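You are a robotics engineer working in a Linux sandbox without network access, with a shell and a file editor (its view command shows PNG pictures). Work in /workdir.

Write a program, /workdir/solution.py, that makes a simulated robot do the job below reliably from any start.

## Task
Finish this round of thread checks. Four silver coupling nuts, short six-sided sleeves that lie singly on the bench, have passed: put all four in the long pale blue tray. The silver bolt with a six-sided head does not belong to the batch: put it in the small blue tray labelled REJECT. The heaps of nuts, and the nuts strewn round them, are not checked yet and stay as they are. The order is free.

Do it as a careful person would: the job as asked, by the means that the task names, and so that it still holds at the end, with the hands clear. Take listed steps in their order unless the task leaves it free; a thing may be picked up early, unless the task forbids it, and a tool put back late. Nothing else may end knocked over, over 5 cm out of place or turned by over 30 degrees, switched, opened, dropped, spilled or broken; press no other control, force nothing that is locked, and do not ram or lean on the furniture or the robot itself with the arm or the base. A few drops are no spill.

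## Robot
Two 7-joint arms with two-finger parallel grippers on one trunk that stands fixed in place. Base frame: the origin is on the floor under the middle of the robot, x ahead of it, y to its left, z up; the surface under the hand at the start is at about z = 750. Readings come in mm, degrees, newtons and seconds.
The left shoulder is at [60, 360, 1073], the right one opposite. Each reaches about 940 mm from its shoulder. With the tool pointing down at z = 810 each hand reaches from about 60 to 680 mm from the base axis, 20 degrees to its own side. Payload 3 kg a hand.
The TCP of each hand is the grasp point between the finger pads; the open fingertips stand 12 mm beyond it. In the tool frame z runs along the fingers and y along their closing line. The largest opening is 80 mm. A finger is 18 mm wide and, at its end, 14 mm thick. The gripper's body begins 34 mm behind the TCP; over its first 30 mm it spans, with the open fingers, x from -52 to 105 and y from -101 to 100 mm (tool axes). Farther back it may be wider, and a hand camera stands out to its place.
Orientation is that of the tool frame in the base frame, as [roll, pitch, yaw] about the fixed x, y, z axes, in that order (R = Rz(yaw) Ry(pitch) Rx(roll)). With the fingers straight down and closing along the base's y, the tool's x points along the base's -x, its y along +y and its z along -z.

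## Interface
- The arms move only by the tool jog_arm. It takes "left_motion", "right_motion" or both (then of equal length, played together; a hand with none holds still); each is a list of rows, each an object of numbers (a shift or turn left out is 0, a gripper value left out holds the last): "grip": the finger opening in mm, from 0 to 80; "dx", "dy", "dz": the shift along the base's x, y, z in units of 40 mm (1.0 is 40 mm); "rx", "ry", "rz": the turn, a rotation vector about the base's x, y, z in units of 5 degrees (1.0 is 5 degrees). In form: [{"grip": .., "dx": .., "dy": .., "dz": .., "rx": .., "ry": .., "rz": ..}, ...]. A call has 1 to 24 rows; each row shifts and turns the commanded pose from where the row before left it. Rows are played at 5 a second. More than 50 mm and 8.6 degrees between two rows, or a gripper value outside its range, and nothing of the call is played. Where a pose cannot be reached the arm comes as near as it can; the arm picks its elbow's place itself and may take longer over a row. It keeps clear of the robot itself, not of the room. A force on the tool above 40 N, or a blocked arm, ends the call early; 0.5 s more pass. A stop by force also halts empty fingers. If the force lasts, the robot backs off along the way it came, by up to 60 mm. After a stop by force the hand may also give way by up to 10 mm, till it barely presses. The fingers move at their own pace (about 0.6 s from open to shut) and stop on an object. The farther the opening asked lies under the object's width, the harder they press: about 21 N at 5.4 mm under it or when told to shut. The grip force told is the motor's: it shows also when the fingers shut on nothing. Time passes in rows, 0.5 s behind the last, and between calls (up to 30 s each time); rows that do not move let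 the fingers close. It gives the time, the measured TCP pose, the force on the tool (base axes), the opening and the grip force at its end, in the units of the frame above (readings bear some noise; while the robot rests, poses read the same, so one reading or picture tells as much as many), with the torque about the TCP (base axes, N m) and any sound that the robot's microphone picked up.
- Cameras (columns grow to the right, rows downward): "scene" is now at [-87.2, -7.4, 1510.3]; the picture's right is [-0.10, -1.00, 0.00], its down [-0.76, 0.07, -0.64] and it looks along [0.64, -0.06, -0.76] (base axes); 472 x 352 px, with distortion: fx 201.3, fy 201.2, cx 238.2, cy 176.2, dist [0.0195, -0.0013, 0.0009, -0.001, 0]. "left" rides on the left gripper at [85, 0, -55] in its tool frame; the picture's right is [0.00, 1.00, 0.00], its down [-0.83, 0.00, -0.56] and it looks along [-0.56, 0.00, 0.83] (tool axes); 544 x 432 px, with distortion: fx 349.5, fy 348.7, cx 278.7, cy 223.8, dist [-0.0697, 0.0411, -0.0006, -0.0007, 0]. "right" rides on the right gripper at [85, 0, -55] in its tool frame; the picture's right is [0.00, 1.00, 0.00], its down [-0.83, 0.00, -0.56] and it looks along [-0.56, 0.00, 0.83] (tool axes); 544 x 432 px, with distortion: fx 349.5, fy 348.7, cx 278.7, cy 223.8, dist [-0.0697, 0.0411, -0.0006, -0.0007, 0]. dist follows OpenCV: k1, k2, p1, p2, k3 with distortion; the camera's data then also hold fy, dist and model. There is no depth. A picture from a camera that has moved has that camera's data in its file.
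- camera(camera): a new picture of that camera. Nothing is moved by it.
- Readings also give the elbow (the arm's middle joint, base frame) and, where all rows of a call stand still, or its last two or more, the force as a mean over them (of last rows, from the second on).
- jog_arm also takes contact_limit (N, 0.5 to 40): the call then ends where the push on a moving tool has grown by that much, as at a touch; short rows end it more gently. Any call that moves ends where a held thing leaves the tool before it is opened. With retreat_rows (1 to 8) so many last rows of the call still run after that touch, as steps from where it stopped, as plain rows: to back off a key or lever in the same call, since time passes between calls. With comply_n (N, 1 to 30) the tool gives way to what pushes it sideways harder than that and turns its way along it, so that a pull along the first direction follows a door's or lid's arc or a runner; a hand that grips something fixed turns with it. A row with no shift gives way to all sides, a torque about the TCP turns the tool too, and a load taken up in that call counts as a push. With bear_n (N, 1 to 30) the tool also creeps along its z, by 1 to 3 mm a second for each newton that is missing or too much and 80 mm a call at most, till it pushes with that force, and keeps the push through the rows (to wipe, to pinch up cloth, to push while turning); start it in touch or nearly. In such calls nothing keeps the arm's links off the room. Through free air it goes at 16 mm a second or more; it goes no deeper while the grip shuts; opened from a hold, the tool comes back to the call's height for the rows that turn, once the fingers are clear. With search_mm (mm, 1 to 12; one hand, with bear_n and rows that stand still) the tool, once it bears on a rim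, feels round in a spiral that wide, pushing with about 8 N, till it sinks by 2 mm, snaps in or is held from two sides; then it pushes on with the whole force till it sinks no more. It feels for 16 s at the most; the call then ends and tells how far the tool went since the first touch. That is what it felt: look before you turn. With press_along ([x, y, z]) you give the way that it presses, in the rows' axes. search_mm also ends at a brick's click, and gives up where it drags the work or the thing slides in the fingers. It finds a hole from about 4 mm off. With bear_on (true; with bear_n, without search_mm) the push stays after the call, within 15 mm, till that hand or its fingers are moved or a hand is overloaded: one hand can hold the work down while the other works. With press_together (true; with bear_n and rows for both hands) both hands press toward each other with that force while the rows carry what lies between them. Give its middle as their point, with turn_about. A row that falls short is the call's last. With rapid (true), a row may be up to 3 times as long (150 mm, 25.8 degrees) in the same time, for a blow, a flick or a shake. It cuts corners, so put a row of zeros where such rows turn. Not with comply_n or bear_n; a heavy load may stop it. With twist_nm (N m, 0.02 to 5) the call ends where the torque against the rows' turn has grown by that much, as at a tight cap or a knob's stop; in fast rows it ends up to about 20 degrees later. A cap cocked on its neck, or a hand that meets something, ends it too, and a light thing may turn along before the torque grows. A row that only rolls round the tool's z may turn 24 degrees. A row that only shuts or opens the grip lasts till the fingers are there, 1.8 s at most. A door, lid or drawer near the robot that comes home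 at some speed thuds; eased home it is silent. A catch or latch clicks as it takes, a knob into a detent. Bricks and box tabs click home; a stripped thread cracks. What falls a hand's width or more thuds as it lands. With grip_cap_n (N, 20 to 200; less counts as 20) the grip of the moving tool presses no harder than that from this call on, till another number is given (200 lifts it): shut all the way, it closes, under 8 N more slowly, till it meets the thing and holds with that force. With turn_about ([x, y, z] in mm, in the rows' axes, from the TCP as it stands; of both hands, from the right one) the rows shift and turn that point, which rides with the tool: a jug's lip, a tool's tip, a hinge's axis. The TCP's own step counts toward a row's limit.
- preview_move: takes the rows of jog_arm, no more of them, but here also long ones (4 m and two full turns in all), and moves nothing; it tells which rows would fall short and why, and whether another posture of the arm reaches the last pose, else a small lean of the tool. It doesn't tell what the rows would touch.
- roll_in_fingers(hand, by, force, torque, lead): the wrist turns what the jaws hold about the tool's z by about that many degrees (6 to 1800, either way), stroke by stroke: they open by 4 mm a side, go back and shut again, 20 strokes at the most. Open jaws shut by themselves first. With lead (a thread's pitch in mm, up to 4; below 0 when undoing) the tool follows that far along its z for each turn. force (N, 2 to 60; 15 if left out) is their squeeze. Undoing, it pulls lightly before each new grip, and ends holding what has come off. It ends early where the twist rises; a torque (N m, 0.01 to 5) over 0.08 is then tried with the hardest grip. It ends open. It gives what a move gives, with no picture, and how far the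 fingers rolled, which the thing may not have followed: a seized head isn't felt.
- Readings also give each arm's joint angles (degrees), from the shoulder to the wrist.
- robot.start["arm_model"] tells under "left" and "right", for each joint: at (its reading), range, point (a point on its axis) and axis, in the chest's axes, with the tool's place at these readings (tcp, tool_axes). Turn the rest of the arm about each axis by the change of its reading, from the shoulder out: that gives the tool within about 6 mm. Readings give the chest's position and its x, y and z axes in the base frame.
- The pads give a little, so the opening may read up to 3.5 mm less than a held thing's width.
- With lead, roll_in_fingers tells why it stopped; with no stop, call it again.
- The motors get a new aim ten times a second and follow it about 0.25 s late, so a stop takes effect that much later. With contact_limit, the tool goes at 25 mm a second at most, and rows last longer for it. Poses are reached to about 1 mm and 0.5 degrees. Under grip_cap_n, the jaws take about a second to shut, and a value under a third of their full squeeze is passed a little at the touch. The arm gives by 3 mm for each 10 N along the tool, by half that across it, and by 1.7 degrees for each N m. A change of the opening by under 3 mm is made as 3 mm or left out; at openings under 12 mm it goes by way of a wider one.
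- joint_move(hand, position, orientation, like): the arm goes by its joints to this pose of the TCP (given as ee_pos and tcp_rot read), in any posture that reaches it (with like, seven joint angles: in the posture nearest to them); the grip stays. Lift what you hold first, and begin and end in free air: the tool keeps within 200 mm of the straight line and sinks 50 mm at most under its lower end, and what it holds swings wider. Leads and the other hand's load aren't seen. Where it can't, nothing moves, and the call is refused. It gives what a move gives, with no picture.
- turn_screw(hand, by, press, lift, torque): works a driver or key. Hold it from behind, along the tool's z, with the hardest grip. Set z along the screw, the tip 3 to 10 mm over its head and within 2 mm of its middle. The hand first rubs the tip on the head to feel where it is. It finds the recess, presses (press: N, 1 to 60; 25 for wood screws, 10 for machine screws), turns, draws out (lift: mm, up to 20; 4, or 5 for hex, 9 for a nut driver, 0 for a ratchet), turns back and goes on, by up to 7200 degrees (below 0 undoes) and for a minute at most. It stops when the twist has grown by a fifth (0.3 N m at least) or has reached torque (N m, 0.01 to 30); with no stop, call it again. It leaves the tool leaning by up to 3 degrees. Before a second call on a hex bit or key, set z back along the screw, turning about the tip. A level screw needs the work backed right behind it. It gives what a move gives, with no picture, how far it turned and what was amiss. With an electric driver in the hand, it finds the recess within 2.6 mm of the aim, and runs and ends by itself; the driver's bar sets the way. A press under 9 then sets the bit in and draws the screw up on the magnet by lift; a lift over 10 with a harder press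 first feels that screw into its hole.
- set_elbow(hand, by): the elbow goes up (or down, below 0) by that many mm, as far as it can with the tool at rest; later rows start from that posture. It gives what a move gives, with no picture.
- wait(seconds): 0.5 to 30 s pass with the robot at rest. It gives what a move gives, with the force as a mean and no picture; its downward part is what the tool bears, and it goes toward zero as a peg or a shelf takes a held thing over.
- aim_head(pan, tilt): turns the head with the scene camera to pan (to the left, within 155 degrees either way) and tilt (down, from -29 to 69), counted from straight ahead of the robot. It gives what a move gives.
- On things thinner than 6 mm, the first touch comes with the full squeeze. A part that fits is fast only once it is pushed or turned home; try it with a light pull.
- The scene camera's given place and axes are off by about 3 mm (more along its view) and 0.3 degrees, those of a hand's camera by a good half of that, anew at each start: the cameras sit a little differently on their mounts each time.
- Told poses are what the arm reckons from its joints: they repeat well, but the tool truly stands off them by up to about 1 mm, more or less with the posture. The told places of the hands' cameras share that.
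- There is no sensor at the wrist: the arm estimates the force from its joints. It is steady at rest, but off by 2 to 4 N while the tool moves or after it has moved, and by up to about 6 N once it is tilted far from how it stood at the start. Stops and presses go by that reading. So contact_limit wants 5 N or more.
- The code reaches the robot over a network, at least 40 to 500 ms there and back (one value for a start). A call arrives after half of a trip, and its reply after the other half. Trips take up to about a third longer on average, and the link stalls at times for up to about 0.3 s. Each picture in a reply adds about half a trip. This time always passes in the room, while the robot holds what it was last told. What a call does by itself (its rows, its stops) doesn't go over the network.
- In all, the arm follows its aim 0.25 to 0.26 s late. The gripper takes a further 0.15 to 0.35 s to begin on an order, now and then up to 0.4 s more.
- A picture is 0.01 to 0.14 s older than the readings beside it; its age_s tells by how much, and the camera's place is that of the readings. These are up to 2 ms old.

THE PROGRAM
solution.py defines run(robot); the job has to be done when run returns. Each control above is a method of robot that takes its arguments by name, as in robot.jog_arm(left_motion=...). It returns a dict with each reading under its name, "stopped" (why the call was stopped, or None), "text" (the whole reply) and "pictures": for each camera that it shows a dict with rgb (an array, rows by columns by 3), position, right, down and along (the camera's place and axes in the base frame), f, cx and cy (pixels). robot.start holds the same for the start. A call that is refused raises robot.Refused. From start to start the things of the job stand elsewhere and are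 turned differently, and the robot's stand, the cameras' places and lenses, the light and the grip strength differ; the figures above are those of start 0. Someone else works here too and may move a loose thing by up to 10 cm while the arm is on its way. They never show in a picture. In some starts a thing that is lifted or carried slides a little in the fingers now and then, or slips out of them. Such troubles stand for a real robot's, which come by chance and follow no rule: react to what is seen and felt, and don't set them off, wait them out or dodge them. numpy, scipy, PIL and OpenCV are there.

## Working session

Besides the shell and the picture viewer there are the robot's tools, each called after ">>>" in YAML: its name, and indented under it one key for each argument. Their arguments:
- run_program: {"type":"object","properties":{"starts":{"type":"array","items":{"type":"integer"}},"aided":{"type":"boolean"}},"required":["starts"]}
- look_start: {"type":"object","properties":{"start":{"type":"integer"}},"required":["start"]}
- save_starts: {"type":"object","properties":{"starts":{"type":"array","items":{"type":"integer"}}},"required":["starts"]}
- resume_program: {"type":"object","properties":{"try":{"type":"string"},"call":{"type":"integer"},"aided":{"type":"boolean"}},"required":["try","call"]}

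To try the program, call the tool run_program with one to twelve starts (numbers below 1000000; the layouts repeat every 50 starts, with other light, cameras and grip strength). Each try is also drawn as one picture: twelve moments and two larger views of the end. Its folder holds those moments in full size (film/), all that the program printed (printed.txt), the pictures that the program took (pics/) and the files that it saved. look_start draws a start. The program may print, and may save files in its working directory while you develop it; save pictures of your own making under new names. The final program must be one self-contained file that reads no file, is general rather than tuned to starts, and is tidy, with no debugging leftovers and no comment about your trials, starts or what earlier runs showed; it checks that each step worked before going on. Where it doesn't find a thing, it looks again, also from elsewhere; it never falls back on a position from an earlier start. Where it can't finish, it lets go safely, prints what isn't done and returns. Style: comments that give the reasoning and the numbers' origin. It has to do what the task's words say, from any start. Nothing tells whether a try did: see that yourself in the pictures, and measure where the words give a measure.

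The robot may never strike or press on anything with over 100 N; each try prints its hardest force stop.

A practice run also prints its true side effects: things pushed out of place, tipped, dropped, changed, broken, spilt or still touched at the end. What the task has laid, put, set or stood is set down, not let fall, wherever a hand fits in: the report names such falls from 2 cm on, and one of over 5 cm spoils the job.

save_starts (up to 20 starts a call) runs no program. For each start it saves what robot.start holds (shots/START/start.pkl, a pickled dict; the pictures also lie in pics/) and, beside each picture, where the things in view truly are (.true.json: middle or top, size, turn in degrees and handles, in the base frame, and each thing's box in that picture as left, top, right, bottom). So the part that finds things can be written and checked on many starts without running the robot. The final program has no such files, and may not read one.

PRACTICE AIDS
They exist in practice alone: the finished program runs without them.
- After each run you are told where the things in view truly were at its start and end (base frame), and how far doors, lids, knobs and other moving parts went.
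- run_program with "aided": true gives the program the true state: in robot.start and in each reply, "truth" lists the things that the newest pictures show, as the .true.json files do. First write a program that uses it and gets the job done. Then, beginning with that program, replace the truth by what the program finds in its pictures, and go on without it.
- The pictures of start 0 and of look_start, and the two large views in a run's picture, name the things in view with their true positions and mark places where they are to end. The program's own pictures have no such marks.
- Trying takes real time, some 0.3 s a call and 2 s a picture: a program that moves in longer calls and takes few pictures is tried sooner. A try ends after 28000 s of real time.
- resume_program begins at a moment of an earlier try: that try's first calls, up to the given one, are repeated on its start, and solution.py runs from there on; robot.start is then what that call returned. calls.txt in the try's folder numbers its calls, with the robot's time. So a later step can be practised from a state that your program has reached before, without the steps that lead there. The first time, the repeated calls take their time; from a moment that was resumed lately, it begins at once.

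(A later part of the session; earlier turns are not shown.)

```bash
cd /workdir; ls; ls dev; cat dev/build.sh; wc -l dev/part1.py dev/part2.py; cat dev/part1.py
```

```text
__pycache__
dev
pics
runs
shots
solution.py
start0
aided1.py
aided2.py
build.sh
cols.py
data.py
evalin.py
evalin2.py
evalin3.py
evalin4.py
evalin5.py
evalin6.py
evalt.py
evalv.py
feat.pkl
feat.py
final.py
m.png
m2.png
mock.py
mont.py
p.png
part1.py
part2.py
patches.py
q.png
rim.py
rim2.py
shim.py
stress1.py
vin.py
vin2.py
vin3.py
vl.py
vs.py
vt.py
#!/bin/bash
# build.sh [extra files]: final = part1 + part2; extra files are appended for development
cd /workdir && cat dev/part1.py dev/part2.py > dev/final.py && cat dev/final.py "$@" > solution.py && python -m py_compile solution.py && wc -l solution.py
  355 dev/part1.py
  484 dev/part2.py
  839 total
"""Puts the four loose coupling nuts in the pale blue tray and the bolt in the REJECT tray.

The hand cameras survey the bench from above. Each loose part is then looked at from
close by, gripped, carried low, set down on its tray's floor and counted there. A step
that fails leads to a new survey, so a thing that has been moved or has slipped is
simply found again. Lengths are in mm and angles in degrees.
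"""
from dataclasses import dataclass, replace
from itertools import pairwise, product
from typing import NamedTuple

import cv2
import numpy as np
from scipy.spatial.transform import Rotation

# ------------------------------------------------------------------ the workplace

BENCH_Z = 750.0
TRAY_FLOOR = 4.0    # height of a tray's floor over the bench
RIM_WIDTH = 11.0
WALL = 4.0
TALL_HEIGHT = 210.0  # the bagged foam blocks at the back, the tallest things on the bench
BAG_SLACK = 20.0     # a clear bag stands about this far out from the foam that shows

HIDDEN, OTHER, MAT, PALE, DEEP = range(5)  # what a pixel shows; the last two are blues


@dataclass(frozen=True)
class TrayKind:
    length: float
    width: float
    height: float
    slope: float      # how far the floor's edge lies inside the rim's outer edge
    colour: int
    slots: tuple = ()  # places for parts, as (along, across) from its centre


# The three trays, as measured. Two by two slots leave 10 of air between an opened finger
# and the walls or the next nut; the two at the ends are spares.
TRAYS = {
    "parts": TrayKind(359, 279, 50, 30, DEEP),
    "pale blue": TrayKind(241, 108, 40, 20, PALE,
                          (*product((-26, 26), (-13, 13)), (-64, 0), (64, 0))),
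    "REJECT": TrayKind(146, 126, 45, 27, DEEP, ((0, 0),)),
}


@dataclass(frozen=True)
class PartKind:
    length: float
    width: float       # at its widest
    seen_length: tuple  # range of its bright streak in a picture, blur included
    side_grip: tuple   # range of openings when it is held by its sides
    tray: str
    count: int


# A nut is 9 across flats and 10.4 across corners; the bolt has a 6 mm shank and a
# head of 10 to 11.5. The pads give, so an opening reads up to 1.7 under these.
PARTS = {
    "bolt": PartKind(34, 11.5, (30, 44), (3.5, 12.5), "REJECT", 1),
    "nut": PartKind(20, 10.4, (15.5, 30), (7.0, 12.0), "pale blue", 4),
}
PART_HEIGHT = 9.0


def unit(heading):
    return np.array([np.cos(np.radians(heading)), np.sin(np.radians(heading))])


def fold(angle, middle=0.0):
    """The angle of the same line (so modulo 180) that lies nearest to `middle`."""
    return (angle - middle + 90.0) % 180.0 - 90.0 + middle


def distance(a, b):
    return float(np.hypot(a[0] - b[0], a[1] - b[1]))


@dataclass(eq=False)
class Thing:
    """Something on the bench with a rectangular outline."""
    kind: str
    centre: np.ndarray
    heading: float  # of its long side
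    length: float
    width: float

    def axes(self):
        return np.array([unit(self.heading), unit(self.heading + 90)])

    def own(self, xy):
        """Bench points as (along, across) from its centre."""
        return (np.asarray(xy) - self.centre) @ self.axes().T

    def covers(self, xy, grow=0.0):
        half = np.array([self.length, self.width]) / 2 + grow
        return (np.abs(self.own(xy)) <= half).all(axis=-1)

    def shade(self, grid, grow=0.0):
        """How much of each cell of a grid it covers, from 0 to 1."""
        half = np.array([self.length, self.width]) / 2 + grow
        inside = np.clip((half - np.abs(self.own(grid.xy))) / grid.step + 0.5, 0, 1)
        return inside.prod(axis=-1).astype(np.float32)

    def corners(self, grow=0.0):
        half = np.array([self.length, self.width]) / 2 + grow
        return self.centre + (half * [[1, 1], [-1, 1], [-1, -1], [1, -1]]) @ self.axes()

    def outline(self, height, grow=0.0):
        """Points round it, 4 mm apart, at that height over the bench."""
        corners = self.corners(grow)
        xy = np.vstack([np.linspace(a, b, int(distance(a, b) / 4) + 2)
                        for a, b in zip(corners, np.roll(corners, 1, axis=0))])
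        return np.c_[xy, np.full(len(xy), BENCH_Z + height)]


# ------------------------------------------------------------------------ seeing

class Grid:
    """A bird's-eye raster: rows run along x, columns along y."""

    def __init__(self, low, high, step):
        self.low, self.step = np.array(low, float), step
        ticks = [np.arange(a, b, step, dtype=np.float32) for a, b in zip(low, high)]
        self.xy = np.stack(np.meshgrid(*ticks, indexing="ij"), axis=-1)

    @classmethod
    def around(cls, centre, radius, step):
        return cls(np.array(centre[:2]) - radius, np.array(centre[:2]) + radius, step)

    @classmethod
    def bench(cls, step):
        """All of the bench that the hands can reach."""
        return cls((180, -700), (950, 720), step)

    def disc(self, diameter):
        cells = int(diameter / self.step) | 1
        return cv2.getStructuringElement(cv2.MORPH_ELLIPSE, (cells, cells))


def blobs(mask):
    """The connected pieces of a mask, each as (rows, columns)."""
    count, labels, stats, _ = cv2.connectedComponentsWithStats(mask.astype(np.uint8))
    for i in range(1, count):
        left, top, width, height = stats[i, :4]
        rows, columns = np.nonzero(labels[top:top + height, left:left + width] == i)
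        yield rows + top, columns + left


def hull_of(shape, rows, columns):
    hull = cv2.convexHull(np.c_[columns, rows].astype(np.int32))
    return cv2.fillConvexPoly(np.zeros(shape, np.uint8), hull, 1) > 0


class View:
    """One picture of a hand camera, with each pixel classed by its colour."""

    def __init__(self, picture, fingers):
        self.camera = picture
        self.rgb = picture["rgb"].astype(np.float32)
        red, green, blue = cv2.split(cv2.GaussianBlur(self.rgb, (0, 0), 1.2))
        # Ratios hold under any brightness. The green excess is over 0.19 on the mat and
        # under 0.04 on grey things; the blue excess is 0.12 to 0.42 on the pale tray and
        # 0.5 to 0.65 on the others. The 10 keeps the grain of black pixels out of both.
        green_excess = (green - (red + blue) / 2) / (green + 10)
        blue_excess = (blue - green) / (blue + 10)
        mat = green_excess > 0.12
        self.mat_level = float(np.median(green[mat])) if mat.any() else 80.0
        lit = blue > 1.1 * self.mat_level  # the shadow under a blue tray is blue too
        self.labels = np.full(mat.shape, OTHER, np.uint8)
        self.labels[mat] = MAT
        self.labels[lit & (blue_excess > 0.09) & (blue > 1.2 * red)] = PALE
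        self.labels[(blue > 230) & (blue > red)] = PALE  # overexposed, it loses its tint
        # Where blue is near its limit, red tells the trays apart: under 0.3 of it, or over
        # 0.38. What lies within a deep blue rim (a label, a heap) belongs to that tray.
        deep = (blue_excess > 0.46) | ((blue > 200) & (red < 0.34 * blue))
        for rows, columns in blobs(lit & deep):
            if len(rows) > 300:
                self.labels[hull_of(mat.shape, rows, columns) & ~mat] = DEEP
        for corners in fingers:
            columns, rows = self.pixels(corners).T
            self.labels[hull_of(mat.shape, rows, columns)] = HIDDEN

    def pixels(self, points):
        """Where base-frame points show, as (column, row), by OpenCV's lens model."""
        c = self.camera
        axes = np.array([c["right"], c["down"], c["along"]], np.float32)
        local = (points - c["position"]).astype(np.float32) @ axes.T
        depth = np.maximum(local[..., 2], 1.0)
        x, y = local[..., 0] / depth, local[..., 1] / depth
        k1, k2, p1, p2, k3 = (float(k) for k in c["dist"])
        r2 = np.minimum(x * x + y * y, 1.5)  # past the corners the polynomial may fold back
        radial = 1 + r2 * (k1 + r2 * (k2 + r2 * k3))
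        cross = 2 * np.clip(x * y, -1, 1)
        u = x * radial + p1 * cross + p2 * (r2 + 2 * np.minimum(x * x, r2))
        v = y * radial + p2 * cross + p1 * (r2 + 2 * np.minimum(y * y, r2))
        return np.stack([c["f"] * u + c["cx"], c["fy"] * v + c["cy"]], axis=-1)

    def lay_flat(self, grid, height):
        """Colours and classes on the level plane at that height over the bench."""
        z = np.full(grid.xy.shape[:2] + (1,), BENCH_Z + height, np.float32)
        where = self.pixels(np.concatenate([grid.xy, z], axis=-1))
        where = np.clip(where, -50, 5000).astype(np.float32)
        rgb = cv2.remap(self.rgb, where, None, cv2.INTER_LINEAR,
                        borderMode=cv2.BORDER_REPLICATE)
        return rgb, cv2.remap(self.labels, where, None, cv2.INTER_NEAREST)


def rise_over_ground(signal, grid):
    """By how much narrow things outshine their surroundings. A part shows up to 14 mm
    wide; the mat's mottles and its glare are wider than the disc and drop out."""
    smooth = cv2.GaussianBlur(signal, (0, 0), 0.9 / grid.step)
    return cv2.morphologyEx(smooth, cv2.MORPH_TOPHAT, grid.disc(17))


def measure(xy, step):
    """Cells as a Thing: their main axis and their extent along and across it."""
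    centre = xy.mean(axis=0)
    (xx, xy_), (_, yy) = np.cov(xy.T)
    thing = Thing("other", centre, np.degrees(np.arctan2(2 * xy_, xx - yy)) / 2, 0, 0)
    along = thing.own(xy)[:, 0]
    length = float(np.ptp(along)) + step
    middle = centre + unit(thing.heading) * (along.min() + along.max()) / 2
    return Thing("other", middle, thing.heading, length, len(xy) * step ** 2 / length)


def streaks(rise, threshold, grid):
    """The bright streaks that the upper faces of metal parts make, named by length."""
    bright = cv2.morphologyEx((rise > threshold).astype(np.uint8), cv2.MORPH_CLOSE, grid.disc(3))
    for cells in blobs(bright):
        values = rise[cells]
        # Cut at about half its own brightness, so that blur does not add to its size.
        core = values > max(threshold, 0.45 * np.percentile(values, 75))
        if not 30 < core.sum() * grid.step ** 2 < 1200:
            continue
        thing = measure(grid.xy[cells][core], grid.step)
        if 2.5 < thing.width < 14 and np.percentile(values, 75) > 1.5 * threshold:
            for name, kind in PARTS.items():
                if kind.seen_length[0] <= thing.length < kind.seen_length[1]:
                    thing.kind = name
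        yield thing


def window(grid, thing, radius):
    """The slices of the grid round a thing."""
    middle = (thing.centre - grid.low) / grid.step
    return tuple(slice(max(0, int(m - radius / grid.step)), int(m + radius / grid.step))
                 for m in middle)


def find_on_mat(view, grid):
    """The nuts, bolts and other small things (the thread gauge) that lie on the mat."""
    rgb, labels = view.lay_flat(grid, PART_HEIGHT - 1.5)
    # The mat has least red and steel has all colours alike, so red gives most contrast.
    rise = rise_over_ground(rgb[..., 0], grid)
    threshold = 0.17 * view.mat_level
    rise[labels == HIDDEN] = 0

    def stands_out(thing):
        """Whole in view, with mat round it, and well brighter than that. Steel leads by
        0.4 of the mat's level and by 1.7 times the unevenness of its surroundings, or
        more; glare and the creases of a bag fade into theirs."""
        near = window(grid, thing, 75)
        xy, seen, red = grid.xy[near], labels[near], rgb[near][..., 0]
        ring = thing.covers(xy, 11) & ~thing.covers(xy, 5)
        if (seen[thing.covers(xy, 4)] == HIDDEN).any() or np.mean(seen[ring] == MAT) < 0.55:
            return False
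        dark, light = np.percentile(red[ring & np.isin(seen, (MAT, OTHER))], (15, 85))
        lead = np.percentile(red[thing.covers(xy)], 75) - light
        return lead > max(0.3 * view.mat_level, 1.4 * (light - dark))

    # The gauge's silver ends and its lettering could pass for parts. With its black
    # handle it is one piece of 89 mm, far longer than the bolt.
    solid = ((labels == OTHER) | (rise > threshold)) & (labels != DEEP)
    rods = [measure(grid.xy[cells], grid.step) for cells in blobs(solid)
            if 250 < len(cells[0]) * grid.step ** 2 < 2000]
    rods = [replace(rod, width=12) for rod in rods if 55 < rod.length < 120 and 5 < rod.width < 17]
    parts = [thing for thing in streaks(rise, threshold, grid)
             if thing.kind in PARTS and not any(rod.covers(thing.centre, 3) for rod in rods)]
    return [thing for thing in rods + parts if stands_out(thing)]


def find_in_tray(view, tray):
    """What lies on a tray's floor. The upper face of a part is greyer than the plastic
    round it by 0.1 or more in red over blue, a ratio that shadows hardly change."""
    kind, height = TRAYS[tray.kind], TRAY_FLOOR + PART_HEIGHT - 2
    grid = Grid.around(tray.centre, 130, 1.0)
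    rgb, labels = view.lay_flat(grid, height)
    # The rim is greyer too, so leave out what is seen within 3 of it.
    eye = np.array(view.camera["position"])
    at_rim = grid.xy + (eye[:2] - grid.xy) * (kind.height - height) / (eye[2] - BENCH_Z - height)
    floor = (tray.covers(grid.xy, 2 - kind.slope) & tray.covers(at_rim, -3 - RIM_WIDTH)
             & (labels != HIDDEN))
    greyness = (0.7 * rgb[..., 0] + 0.3 * rgb[..., 1]) / (rgb[..., 2] + 10)
    greyness = cv2.GaussianBlur(greyness, (0, 0), 0.8)
    # A median over 15, three times the width of that face, gives the plastic's own value.
    plastic = cv2.medianBlur(np.clip(200 * greyness, 0, 255).astype(np.uint8), 15) / 200
    return list(streaks((greyness - plastic) * floor, 0.042, grid))


def fit_tray(name, views, taken=(), last=None):
    """The place where a tray's rim and foot, each at its own height, cover most of its
    colour and least of anything else, or None. Cells that no view shows count for
    nothing, so part of a tray will do when there is a `last` place to start from."""
    kind = TRAYS[name]
    grid = Grid.bench(4.0) if last is None else Grid.around(last.centre, 270, 2.5)
    layers = []
    for height, grow in ((kind.height, 0), (0, WALL - kind.slope)):
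        labels = np.array([view.lay_flat(grid, height)[1] for view in views])
        seen = (labels != HIDDEN).sum(axis=0)
        votes = (2 * (labels == kind.colour).sum(axis=0) - seen) / np.maximum(seen, 1)
        for other in taken:
            if TRAYS[other.kind].colour == kind.colour:
                votes[other.covers(grid.xy, 15) & (seen > 0)] = -1
        # The foot can only speak against a place. It tells the outer wall from the rim.
        layers.append((np.minimum(votes, 1 if height else 0).astype(np.float32), grow))

    # The score is in parts of the tray's area. Where the views leave the place open,
    # a slight pull (1 % for 100 mm or for 45 degrees) keeps it at the last one.
    pull = 0 if last is None else 1e-4 * np.linalg.norm(grid.xy - last.centre, axis=-1)
    reach = np.ceil(np.hypot(kind.length, kind.width) / 2 / grid.step) * grid.step
    stamp = Grid((-reach, -reach), (reach + 1, reach + 1), grid.step)
    cells = kind.length * kind.width / grid.step ** 2
    best, best_score = None, -np.inf
    for heading in np.arange(0, 180, 2.0):
        tray = Thing(name, np.zeros(2), heading, kind.length, kind.width)
        score = sum(cv2.filter2D(votes, -1, tray.shade(stamp, grow), borderType=cv2.BORDER_CONSTANT)
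                    for votes, grow in layers) / cells - pull
        if last is not None:
            score -= 0.01 * abs(fold(heading - last.heading)) / 45
        if score.max() > best_score:
            best_score = score.max()
            best = replace(tray, centre=grid.xy[score >= best_score - 2e-4].mean(axis=0))
    votes = layers[0][0][best.covers(grid.xy)]
    shown = np.count_nonzero(votes)
    enough = shown > (0.6 if last is None else 0.15) * len(votes)
    return best if enough and np.sum(votes > 0) > 0.75 * shown else None


def find_tall(views):
    """Points on the sides of whatever hides a large patch of the mat and is no tray."""
    grid = Grid.bench(5.0)
    labels = np.array([view.lay_flat(grid, 0)[1] for view in views])
    mat = cv2.morphologyEx((labels == MAT).any(axis=0).astype(np.uint8),
                           cv2.MORPH_OPEN, grid.disc(25))
    if not mat.any():
        return np.zeros((0, 3))
    bench = hull_of(mat.shape, *max(blobs(mat), key=lambda cells: len(cells[0])))
    covered = (labels.max(axis=0) == OTHER) & bench
    tall = cv2.morphologyEx(covered.astype(np.uint8), cv2.MORPH_OPEN, grid.disc(55))
    tall = cv2.dilate(tall, grid.disc(2 * BAG_SLACK))
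    edge = grid.xy[tall > cv2.erode(tall, grid.disc(15))]
    return np.vstack([np.c_[edge, np.full(len(edge), BENCH_Z + height)]
                      for height in np.arange(TALL_HEIGHT, 0, -35)])
```

```bash
cd /workdir; cat dev/part2.py
```

```text
# ------------------------------------------------------------------------ moving

SHOULDERS = {"left": np.array([60.0, 360.0, 1073.0]), "right": np.array([60.0, -360.0, 1073.0])}
STRAIGHT_DOWN = Rotation.from_euler("xyz", [180, 0, 180], degrees=True)
FINGERTIP = 12.0  # beyond the TCP
BODY = (-52, 105, 101, 46)  # the gripper's body: back, front, side, height over the fingertips
SWEEP = 150.0     # its corners lie 146 from its axis
MARGIN = 6.0      # things are seen up to 5 from where they are
RELEASE = 9.0     # the fingers open by this much to let go


class Mishap(Exception):
    """A step did not work; the text says how that showed."""


class Pose(NamedTuple):
    """The point between the fingertips, and how the hand is turned. At yaw 0 the fingers
    close along y with the camera toward the robot; pitch tips the hand toward its camera."""
    x: float
    y: float
    z: float
    yaw: float = 0.0
    pitch: float = 0.0


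class Option(NamedTuple):
    """One way to hold the hand for a step. A cost of 1 is like 1 mm lost of a margin."""
    cost: float
    pose: Pose
    opening: float


class Arm:
    """One arm with its gripper and camera."""

    def __init__(self, robot, side):
        self.robot, self.side = robot, side
        self.shoulder = SHOULDERS[side]
        self.outward = np.sign(self.shoulder[1])
        self.readings = robot.start
        self.picked_at = None  # where the part in its fingers came from

    @property
    def width(self):
        return self.readings[f"{self.side}_width"]

    def tool(self):
        """The TCP and the tool's orientation, as last read."""
        turn = Rotation.from_euler("xyz", self.readings[f"{self.side}_tcp_rot"], degrees=True)
        return np.array(self.readings[f"{self.side}_ee_pos"], float), turn

    def pose(self):
        place, turn = self.tool()
        tip = place + turn.apply([0, 0, FINGERTIP])
        yaw, pitch, _ = (self.lean(tip).inv() * turn * STRAIGHT_DOWN.inv()).as_euler("ZYX", True)
        return Pose(*tip, yaw, -pitch)

    def overreach(self, tip, axis):
        """How far the wrist would be outside its range from the shoulder. By the arm model
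        it lies 219 behind the fingertips and 88 to the side, and the elbow's stops keep it
        213 to 719 from the shoulder; about 20 are kept in hand at either end."""
        way = self.shoulder - tip + 219 * axis
        along = (way * axis).sum(axis=-1)
        span = np.hypot(np.sqrt((way * way).sum(axis=-1) - along ** 2) - 88, along)
        return np.maximum(0, np.maximum(232 - span, span - 695))

    def lean(self, tip):
        """The least tilt, toward or away from the shoulder, that brings a place in reach."""
        dx, dy = np.subtract(tip[:2], self.shoulder[:2])
        angles = np.arange(-30, 30.1, 0.25)
        tilts = Rotation.from_rotvec(np.outer(angles, [-dy, dx, 0]) / np.hypot(dx, dy), True)
        cost = np.abs(angles) + self.overreach(np.array(tip), tilts.apply([0, 0, -1]))
        return tilts[int(np.argmin(cost))]

    def frame(self, pose):
        """The TCP and the tool's orientation for a pose."""
        turn = (self.lean(pose[:3]) * Rotation.from_euler("ZY", [pose.yaw, -pose.pitch], True)
                * STRAIGHT_DOWN)
        return np.array(pose[:3]) - turn.apply([0, 0, FINGERTIP]), turn

    def raised(self, pose, z):
        """The pose moved along the fingers until their tips are at that height."""
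        axis = self.frame(pose)[1].apply([0, 0, 1])
        return Pose(*(pose[:3] + axis * (z - pose.z) / axis[2]), pose.yaw, pose.pitch)

    def dip(self, pose, opening):
        """How far a tilt puts the lowest corner of the fingers (18 by 14) under the pose."""
        across, closing, _ = np.abs(self.frame(pose)[1].as_matrix()[2])
        return 9 * across + (opening / 2 + 14) * closing

    def awkwardness(self, pose, opening, obstacles):
        """The cost of a pose: for coming near obstacles, and for straining the arm."""
        turn = self.frame(pose)[1]
        front, side, depth = turn.inv().apply(obstacles - pose[:3]).T
        cost = 0.0
        # A finger thickens from 14 at its tip to 26 under the body. Heights are known
        # better than places, so 1 of overlap upward counts like 3 sideways.
        for back, ahead, half, bottom in ((-9, 9, opening / 2 + 16, 0),
                                          (-11, 11, opening / 2 + 25, 25), BODY):
            sideways = np.min([front - back, ahead - front, half - np.abs(side)], axis=0) + MARGIN
            cost += np.max(np.minimum(sideways, 3 * (1 - depth - bottom)), initial=0)
        corners = turn.apply([(x, y, -BODY[3]) for x in BODY[:2] for y in (-BODY[2], BODY[2])])
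        cost += 3 * max(0, BENCH_Z + 12 - pose.z - corners[:, 2].min())
        cost += self.overreach(np.array(pose[:3]), turn.apply([0, 0, 1]))
        cost += 0.3 * self.dip(pose, opening)  # a tilted pair of fingers grips a low part badly

        # The last joint is at ease with the camera toward the shoulder. From there it can
        # turn 80 one way and 150 the other and still be well off its stops.
        azimuth = np.degrees(np.arctan2(pose.y - self.shoulder[1], pose.x - self.shoulder[0]))
        if abs(pose.yaw) > 165 or not -80 < self.outward * (azimuth - pose.yaw) < 150:
            cost += 1000
        return cost + abs(pose.yaw - 0.6 * azimuth) / 30 + abs(pose.yaw - self.pose().yaw) / 90

    def best(self, options, obstacles):
        return min((option._replace(cost=option.cost + self.awkwardness(*option[1:], obstacles))
                    for option in options), key=lambda option: option.cost)

    def rows_through(self, poses, step):
        """Rows of at most `step` mm and 8.5 degrees from where the tool is through the poses."""
        place, turn = self.tool()
        rows = []
        for start, goal in pairwise([self.pose(), *poses]):
            change = np.abs(np.subtract(goal, start))
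            count = np.ceil(max(np.linalg.norm(change[:3]) / step, change[3:].max() / 7))
            for pose in np.linspace(start, goal, int(count) + 1)[1:]:
                next_place, next_turn = self.frame(Pose(*pose))
                spin = (next_turn * turn.inv()).as_rotvec(degrees=True)
                parts = int(np.linalg.norm(spin) / 8.5) + 1  # a changing lean adds to the turn
                values = np.r_[(next_place - place) / 40, spin / 5] / parts
                rows += [dict(zip(("dx", "dy", "dz", "rx", "ry", "rz"), values.tolist()))] * parts
                place, turn = next_place, next_turn
        return rows

    def play(self, rows, **limits):
        """Plays rows, 24 to a call. Returns why the robot stopped early, or None."""
        for first in range(0, len(rows), 24):
            motion = {f"{self.side}_motion": rows[first:first + 24]}
            try:
                self.readings = self.robot.jog_arm(**motion, **limits)
            except self.robot.Refused as refusal:
                raise Mishap(f"a move was refused: {refusal}") from refusal
            if self.readings["stopped"]:
                return self.readings["stopped"]
        return None

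    def move(self, *poses, step=35, opening=None):
        """Goes through the poses and makes sure that it has come to the last."""
        grip = {} if opening is None else {"grip": float(opening)}
        stopped = self.play([row | grip for row in self.rows_through(poses, step) or [{}]])
        if stopped:
            raise Mishap(f"the {self.side} arm stopped: {stopped}")
        (place, turn), (aim, aim_turn) = self.tool(), self.frame(poses[-1])
        if np.linalg.norm(place - aim) > 5 or np.degrees((turn * aim_turn.inv()).magnitude()) > 4:
            raise Mishap(f"the {self.side} arm fell short of its pose")

    def rise(self, z):
        """Draws the fingers back along themselves to that height, if they are under it."""
        here = self.pose()
        if here.z < z:
            self.move(self.raised(here, z), step=15)

    def grip(self, opening):
        self.play([{"grip": float(opening)}])

    def lower(self, pose, gap):
        """Lowers the fingers along themselves until their lowest corner is `gap` over the
        pose, or until they feel something, and returns the height that they came to. A stop
        comes 0.25 s late and the arm gives 0.3 mm/N, so the last stretch, where a part
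        may lie, goes at 6.5 mm/s, which adds only 5 N."""
        ground = pose.z + self.dip(pose, self.width)
        for height, step, limit in ((PART_HEIGHT + 2, 5, 8), (gap, 1.3, 5)):
            rows = self.rows_through([self.raised(pose, ground + height)], step)
            if self.play(rows, contact_limit=limit):
                touch = self.pose().z
                self.rise(touch + 2)  # fingers that rest on a tray drag it as they open
                return touch - ground
        return self.pose().z - ground

    def holds(self):
        """The thinnest grip, on the bolt's shank, reads over 4."""
        return self.picked_at is not None and self.width > 3

    def release(self):
        self.grip(min(80, self.width + RELEASE))
        self.picked_at = None

    def look(self):
        try:
            picture = self.robot.camera(camera=self.side)["pictures"][self.side]
        except self.robot.Refused as refusal:
            raise Mishap(f"a picture was refused: {refusal}") from refusal
        # Each finger as a wedge, 3 or 4 larger all round, so that it can be left out.
        (place, turn), half = self.tool(), self.width / 2
        wedge = [(x, half + y, z) for x in (-12, 12)
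                 for y, z in ((-4, 14), (18, 14), (-4, -30), (32, -30))]
        return View(picture, [place + turn.apply(np.multiply(wedge, (1, s, 1))) for s in (1, -1)])


# ----------------------------------------------------------------------- the job

# Heights of the fingertips. From the first a part shows between the open fingers, 10 to
# 15 pixels wide; from the second a whole tray fits in the picture; the third clears all.
HOVER_Z, INSPECT_Z, SURVEY_Z = BENCH_Z + 88, BENCH_Z + 138, BENCH_Z + 298
RIM_CLEARANCE = 9.0
# Poses are good to about 1. The fingertips stop that little over the mat, and let a part
# go when it is as near the floor.
GRIP_GAP, RELEASE_GAP = 1.5, 3.0
FRONT_LANE = 380.0  # an x at which the hand is over the front of the bench

# Where each hand looks from, as (x, y outward, yaw outward). The first two show all of
# the bench; the others see behind and under things when something is not found.
STATIONS = ((300, 120, 0), (300, 390, 0), (430, 300, 0), (430, 60, 0),
            (380, 100, -60), (380, 330, -60))
REST = (320, 480, 0)

MAX_ROUNDS = 16
PATIENCE = 5  # rounds in a row that may pass with no part put away


def tray_points(tray):
    """Points on a tray's rim and on its sloping walls."""
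    kind = TRAYS[tray.kind]
    rings = ((kind.height, 0), (kind.height, RIM_WIDTH),
             (kind.height / 2, (kind.slope + RIM_WIDTH) / 2), (10, kind.slope - 2))
    return np.vstack([tray.outline(height, -inset) for height, inset in rings])


def yaws_of(heading):
    """The yaws, within a half turn either way, that close the fingers across a heading."""
    return [fold(heading, middle) for middle in (-90, 90)]


class Job:
    """What is known of the bench, and the steps that clear it."""

    def __init__(self, robot):
        self.arms = {side: Arm(robot, side) for side in SHOULDERS}
        self.trays = {}
        self.contents = {}  # what each tray held when it was last inspected
        self.loose = []     # small things on the mat
        self.tall = np.zeros((0, 3))
        self.tried = []     # the poses of all grips so far

    def count(self, name):
        """How many parts of a kind were last seen in their tray."""
        return sum(thing.kind == name for thing in self.contents.get(PARTS[name].tray, ()))

    def missing(self):
        return sum(max(0, kind.count - self.count(name)) for name, kind in PARTS.items())

    def other_trays(self, name):
        return [tray for tray in self.trays.values() if tray.kind != name]

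    def obstacles(self, but=None):
        """Points on all that is known, except for what lies at the place `but`."""
        small = [t.outline(PART_HEIGHT) for t in self.loose
                 if but is None or distance(t.centre, but) > 12]
        inside = [t.outline(TRAY_FLOOR + PART_HEIGHT) for things in self.contents.values()
                  for t in things]
        return np.vstack([self.tall, *small, *inside, *map(tray_points, self.trays.values())])

    def route(self, start, goal, keep_off=()):
        """Three legs: back toward the robot, across, and out to the goal. The tall things
        stand at the back, so the hand backs off until it can turn and cross clear of them."""
        if distance(start, goal) < 15 and abs(start.yaw - goal.yaw) < 15:
            return [goal]
        for lane in np.linspace(max(start.x, goal.x), min(start.x, goal.x, FRONT_LANE), 25):
            first, second = (pose._replace(x=min(pose.x, lane)) for pose in (start, goal))
            path = np.linspace(first[:2], second[:2], 40)
            gaps = np.linalg.norm(path[:, None] - self.tall[:, :2], axis=-1)
            if (gaps > SWEEP).all() and not any(t.covers(path, 35).any() for t in keep_off):
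                break
        return [first, second, goal]

    def travel(self, arm, goal, opening=None):
        arm.move(*self.route(arm.pose(), goal), opening=opening)

    def go_to_station(self, arm, station):
        x, y, yaw = station
        self.travel(arm, Pose(x, arm.outward * y, SURVEY_Z, arm.outward * yaw), opening=80)

    def carry(self, arm, spot):
        """Takes the held part to just over a spot. It stays as low as the rims allow and
        goes round the other trays, so that a part that slips can be picked up again."""
        start = arm.pose()
        others = [tray for tray in self.trays.values() if not tray.covers(spot[:2])]
        legs = self.route(start, spot, keep_off=others)
        path = np.vstack([np.linspace(a[:2], b[:2], 40) for a, b in pairwise([start, *legs])])
        rims = [TRAYS[t.kind].height for t in self.trays.values() if t.covers(path, 30).any()]
        z = BENCH_Z + max(rims, default=PART_HEIGHT) + RIM_CLEARANCE + arm.dip(spot, arm.width)
        arm.rise(z)
        arm.move(*(leg._replace(z=z) for leg in legs[:-1]), arm.raised(spot, z))
        if not arm.holds():
            raise Mishap("the part has slipped out of the fingers")

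    def survey(self, stations):
        """Maps the bench anew from above."""
        views = []
        for arm in self.arms.values():
            for station in stations:
                self.go_to_station(arm, station)
                views.append(arm.look())
            self.go_to_station(arm, REST)
        self.tall = find_tall(views)
        # The large parts tray comes first, so that the small one is not fitted inside it.
        for name in TRAYS:
            tray = fit_tray(name, views, self.other_trays(name) if name != "parts" else ())
            if tray is not None:
                self.trays[name] = tray
            elif name not in self.trays:
                raise Mishap(f"the {name} tray is not to be seen")

        # The heaps and the nuts strewn round them lie well to the right of the trays.
        # Of several sightings of a thing, the one from nearest above it is the best; from
        # over 500 away, at a slant of 54 degrees, its length can no longer be told.
        border = min(tray.corners()[:, 1].min() for tray in self.other_trays("parts")) - 60
        grid = Grid.bench(1.0)
        sightings = [(distance(thing.centre, view.camera["position"]), thing) for view in views
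                     for thing in find_on_mat(view, grid) if thing.centre[1] > border]
        self.loose = []
        for away, thing in sorted(sightings, key=lambda sighting: sighting[0]):
            if away < 500 and not any(t.kind == thing.kind and distance(t.centre, thing.centre) < 14
                                      for t in self.loose):
                self.loose.append(thing)

    def inspect(self, arm, name):
        """Looks into a tray from over its middle, following it if it has been moved."""
        for _ in range(3):
            tray = self.trays[name]
            options = [Option(cost, Pose(*tray.centre, INSPECT_Z, yaw), 80)
                       for cost, turn in ((0, 90), (10 * (tray.length / tray.width - 1), 0))
                       for yaw in yaws_of(tray.heading + turn)]
            arm.rise(HOVER_Z)
            self.travel(arm, arm.best(options, self.obstacles()).pose, None if arm.holds() else 80)
            view = arm.look()
            seen = fit_tray(name, [view], self.other_trays(name), tray)
            if seen is None:
                break
            self.trays[name], self.contents[name] = seen, find_in_tray(view, seen)
            if distance(seen.centre, tray.centre) < 20:
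                return
        raise Mishap(f"the {name} tray is not where it was")

    def choose_grip(self, arm, part):
        """The flat ends give the surest hold. The sides, even askew or off the middle, and
        a hand tipped away are for tight places. A grip that was tried counts against itself."""
        kind = PARTS[part.kind]
        # As (cost, turn, shift along the part, opening); 8 to spare at each finger.
        ways = [(0, 90, 0, kind.length + 16)]
        ways += [(6 + abs(skew) / 8 + abs(shift) / 2, skew, shift, kind.width + 16 + abs(skew) / 3)
                 for skew in (0, -25, 25) for shift in (0, -5, 5)]
        options = []
        for (cost, turn, shift, opening), pitch in product(ways, (0, 15)):
            for yaw in yaws_of(part.heading + turn):
                pose = Pose(*(part.centre + shift * unit(part.heading)), BENCH_Z, yaw, pitch)
                repeats = sum(distance(pose, old) < 15 and abs(yaw - old.yaw) < 40
                              for old in self.tried)
                options.append(Option(cost + pitch / 4 + 8 * repeats, pose, opening))
        return arm.best(options, self.obstacles(but=part.centre))

    def find_again(self, arm, part):
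        """Hovers over a part until a close look shows it where the hand expects it."""
        for _ in range(3):
            _, pose, opening = self.choose_grip(arm, part)
            self.travel(arm, arm.raised(pose, HOVER_Z), opening)
            near = [thing for thing in find_on_mat(arm.look(), Grid.around(part.centre, 130, 0.7))
                    if distance(thing.centre, part.centre) < 60]
            self.loose = near + [t for t in self.loose if distance(t.centre, part.centre) >= 60]
            alike = [thing for thing in near if thing.kind == part.kind]
            if not alike:
                break
            last, part = part, min(alike, key=lambda t: distance(t.centre, part.centre))
            if distance(part.centre, last.centre) < 12 and abs(fold(part.heading - last.heading)) < 20:
                return part
        self.tried.append(pose)
        raise Mishap(f"no {part.kind} lies where the survey showed one")

    def pick(self, arm, part):
        part = self.find_again(arm, part)
        _, pose, opening = self.choose_grip(arm, part)
        self.tried.append(pose)
        self.travel(arm, arm.raised(pose, HOVER_Z), opening)
        arm.move(arm.raised(pose, BENCH_Z + 60))  # 10 over the highest rim
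        height = arm.lower(pose, GRIP_GAP)
        if height > PART_HEIGHT / 2:
            raise Mishap(f"the fingers met something {height:.0f} mm over the mat")
        arm.grip(0)
        kind = PARTS[part.kind]
        if not (kind.side_grip[0] < arm.width < kind.side_grip[1]
                or -3.5 < arm.width - kind.length < 2):
            width = arm.width
            arm.grip(opening)
            raise Mishap(f"the fingers closed to {width:.1f} mm, which is no {part.kind}")
        arm.picked_at = pose
        self.loose.remove(part)

    def place(self, arm, name):
        """Sets the held part down on a free slot, once a look shows the tray still there."""
        for _ in range(3):
            tray = self.trays[name]
            options = [Option(0.3 * order + abs(turn - 90) / 30,
                              Pose(*(tray.centre + slot @ tray.axes()), BENCH_Z + TRAY_FLOOR, yaw),
                              arm.width + RELEASE)
                       for order, slot in enumerate(np.array(TRAYS[name].slots))
                       for turn in range(0, 180, 30) for yaw in yaws_of(tray.heading + turn)]
            spot = arm.best(options, self.obstacles()).pose
            self.carry(arm, spot)
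            # So low down only part of the tray shows, which fixes it to about 12 mm and
            # may mix up its long and short sides.
            seen = fit_tray(name, [arm.look()], self.other_trays(name), tray)
            if (seen is not None and distance(seen.centre, tray.centre) < 15
                    and abs(fold(2 * (seen.heading - tray.heading))) < 20):
                # A part that has slid down in the fingers touches early, but a rim earlier still.
                height = arm.lower(spot, RELEASE_GAP)
                if not arm.holds():
                    raise Mishap("the part has slipped out of the fingers")
                if height < 15:
                    arm.release()
                    return
            self.inspect(arm, name)
        raise Mishap(f"no free floor was found in the {name} tray")

    def put_away(self, name):
        """Takes the loose parts of one kind to their tray, with the hand on the tray's side."""
        tray = PARTS[name].tray
        arm = self.arms["left" if self.trays[tray].centre[1] > 0 else "right"]
        self.inspect(arm, tray)
        while parts := [thing for thing in self.loose if thing.kind == name]:
            before = self.count(name)
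            # The easiest first; what has given trouble waits for the others.
            self.pick(arm, min(parts, key=lambda part: self.choose_grip(arm, part).cost
                               + 20 * sum(distance(part.centre, old) < 15 for old in self.tried)))
            self.place(arm, tray)
            self.inspect(arm, tray)
            if self.count(name) <= before:
                raise Mishap(f"the {name} does not show in the {tray} tray")

    def stand_back(self, arm):
        """Lays down what the hand still holds, where it came from if it can, and goes to rest."""
        if arm.holds():
            self.attempt(self.carry, arm, arm.picked_at)
        if arm.holds():
            arm.lower(arm.raised(arm.pose(), BENCH_Z), RELEASE_GAP)
            arm.release()
        arm.picked_at = None
        arm.rise(HOVER_Z)
        self.go_to_station(arm, REST)

    def attempt(self, step, *arguments):
        try:
            step(*arguments)
        except Mishap as mishap:
            print(f"Setback: {mishap}.")

    def clear_hands(self):
        for arm in self.arms.values():
            self.attempt(self.stand_back, arm)

    def work(self):
        """Goes round until a round that began with nothing missing finds it still so."""
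        self.clear_hands()
        in_vain = 0
        for _ in range(MAX_ROUNDS):
            before = self.missing()
            self.attempt(self.survey, STATIONS[:2 + 2 * in_vain])
            self.clear_hands()
            if len(self.trays) == len(TRAYS):
                for name in PARTS:
                    self.attempt(self.put_away, name)
                    self.clear_hands()
            after = self.missing()
            in_vain = 0 if after < before else in_vain + 1
            if before == after == 0 or in_vain == PATIENCE:
                return


def run(robot):
    job = Job(robot)
    job.work()
    for name, kind in PARTS.items():
        verdict = "Done" if job.count(name) >= kind.count else "NOT DONE"
        print(f"{verdict}: {job.count(name)} of {kind.count} {name}(s) seen in the {kind.tray} tray.")
```

```bash
cd /workdir; ls runs; cat dev/shim.py; cat dev/stress1.py; cat runs/008_start55/printed.txt
```

```text
002_start1
004_start3
005_start0
005_start1
005_start10
005_start11
005_start12
005_start2
005_start4
005_start5
005_start6
005_start7
005_start8
005_start9
006_start20
006_start23
006_start26
006_start27
006_start28
006_start58
007_start0
007_start1
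007_start12
007_start20
007_start23
007_start7
007_start8
007_start9
008_start52
008_start53
008_start54
008_start55
008_start56
008_start58
008_start60
008_start61


# ---- development shim
import pickle as _pk, time as _tm
_LOG = open('dbg.txt', 'w')
_PICS = []
def _say(*a): print(*a, file=_LOG, flush=True)
def _f(p): return '(' + ' '.join(f'{v:.0f}' for v in p) + ')'
def _t(t): return f'{t.kind}@{_f(t.centre)}h{t.heading:.0f}:{t.length:.0f}x{t.width:.0f}'
def _wrap(cls, name, show):
    old = getattr(cls, name)
    def new(self, *a, **k):
        try:
            r = old(self, *a, **k)
        except Mishap as m:
            if name in ('move', 'pick', 'place', 'inspect', 'survey'): _say('  !!', name, m, show(self, None, *a, **k) if name == 'move' else '')
            raise
        s = show(self, r, *a, **k)
        if s: _say(name, s)
        return r
    setattr(cls, name, new)
_wrap(Arm, 'move', lambda s, r, *p, **k: f"{s.readings['time_s']} {s.side} {' '.join(_f(q) for q in p)} at {_f(s.pose())} w{s.width} q{_f(s.readings[s.side+'_joint angles'])} lean {np.degrees(s.lean(p[-1][:3]).magnitude()):.0f}")
_wrap(Arm, 'lower', lambda s, r, p, g: f"{_f(p)} height {r:.1f} w{s.width} F{_f(s.readings[s.side+'_ft_force'])}")
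_wrap(Arm, 'play', lambda s, r, rows, **k: r and 'STOP ' + r[:130])
_wrap(Arm, 'grip', lambda s, r, o: f"{o:.0f} -> {s.width}")
_wrap(Job, 'survey', lambda s, r, st: ' '.join(map(_t, [*s.trays.values(), *s.loose])) + f' tall {len(s.tall)}')
_wrap(Job, 'inspect', lambda s, r, arm, n: ' '.join(map(_t, [s.trays[n], *s.contents[n]])))
_wrap(Job, 'find_again', lambda s, r, arm, p: f'{_t(p)} -> {_t(r)} {s.choose_grip(arm, r).cost:.1f} {_f(s.choose_grip(arm, r).pose)}')
_fit = fit_tray
def fit_tray(name, views, taken=(), last=None):
    r = _fit(name, views, taken, last)
    if last is not None: _say('   fit', r and _t(r))
    return r
_look = Arm.look
def _look2(self):
    import sys
    v = _look(self)
    p = dict(v.camera); p['rgb'] = cv2.imencode('.png', p['rgb'])[1].tobytes()
    _PICS.append(dict(tag=sys._getframe(1).f_code.co_name, cam=self.side, pic=p, truth=[], t=self.readings['time_s'],
                      state={k: x for k, x in self.readings.items() if k.startswith(self.side)}))
    _say('   look', len(_PICS) - 1, _PICS[-1]['tag'])
    return v
Arm.look = _look2
_run = run
def run(robot):
    try: _run(robot)
    finally: _pk.dump(_PICS, open('log.pkl', 'wb')); _say('cpu', _tm.process_time())


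# ---- stress: wrong beliefs (as if things had been moved) and dropped parts
_st = {}
_run1 = run
def run(robot):
    _st['rng'] = np.random.default_rng(int(abs(robot.start['left_ee_pos'][0]) * 10))
    _run1(robot)
def _jolt(lo, hi):
    r = _st['rng']; return r.uniform(lo, hi) * unit(r.uniform(0, 360))
_pick = Job.pick
def _pick2(self, arm, part):
    r = _st['rng']
    if r.random() < .3:
        d = _jolt(20, 100); d[0] = -abs(d[0]) if part.centre[0] > 450 else abs(d[0])
        _say('FAKE part moved', _f(d)); part.centre = part.centre + d; part.heading += r.uniform(-90, 90)
    return _pick(self, arm, part)
Job.pick = _pick2
_place = Job.place
def _place2(self, arm, name):
    r = _st['rng']
    u = r.random()
    if u < .3:
        d = _jolt(20, 100); d[0] = -abs(d[0]) if name == 'REJECT' and self.trays[name].centre[0] > 450 else d[0]
        if name != 'REJECT': d[0] = min(max(d[0], -20), 0); d[1] = np.sign(d[1]) * r.uniform(30, 100)
        _say('FAKE tray moved', _f(d)); t = self.trays[name]
        self.trays[name] = replace(t, centre=t.centre + d, heading=t.heading + r.uniform(-15, 15))
        self.contents[name] = [replace(c, centre=c.centre + d) for c in self.contents[name]]
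    elif u < .6:
        _st['drop'] = r.uniform(.1, 1.0)
    return _place(self, arm, name)
Job.place = _place2
_play = Arm.play
def _play2(self, rows, **k):
    if 'drop' in _st and self.picked_at is not None and sum(abs(r.get('dy', 0)) + abs(r.get('dx', 0)) for r in rows) > 1.5:
        n = max(1, int(_st.pop('drop') * len(rows)))
        _play(self, rows[:n]); _say('FAKE drop at', _f(self.pose()))
        _play(self, [{'grip': self.width + 12}]); _play(self, [{'grip': 0}])
        return 'the thing has left the tool (fake)'
    return _play(self, rows, **k)
Arm.play = _play2
Setback: no nut lies where the survey showed one.
Setback: the right arm stopped: the thing has left the tool (fake).
Setback: the right arm stopped: the thing has left the tool (fake).
Setback: the right arm stopped: the thing has left the tool (fake).
Setback: the right arm stopped: the thing has left the tool (fake).
Setback: no nut lies where the survey showed one.
Setback: no nut lies where the survey showed one.
Done: 1 of 1 bolt(s) seen in the REJECT tray.
NOT DONE: 3 of 4 nut(s) seen in the pale blue tray.
```

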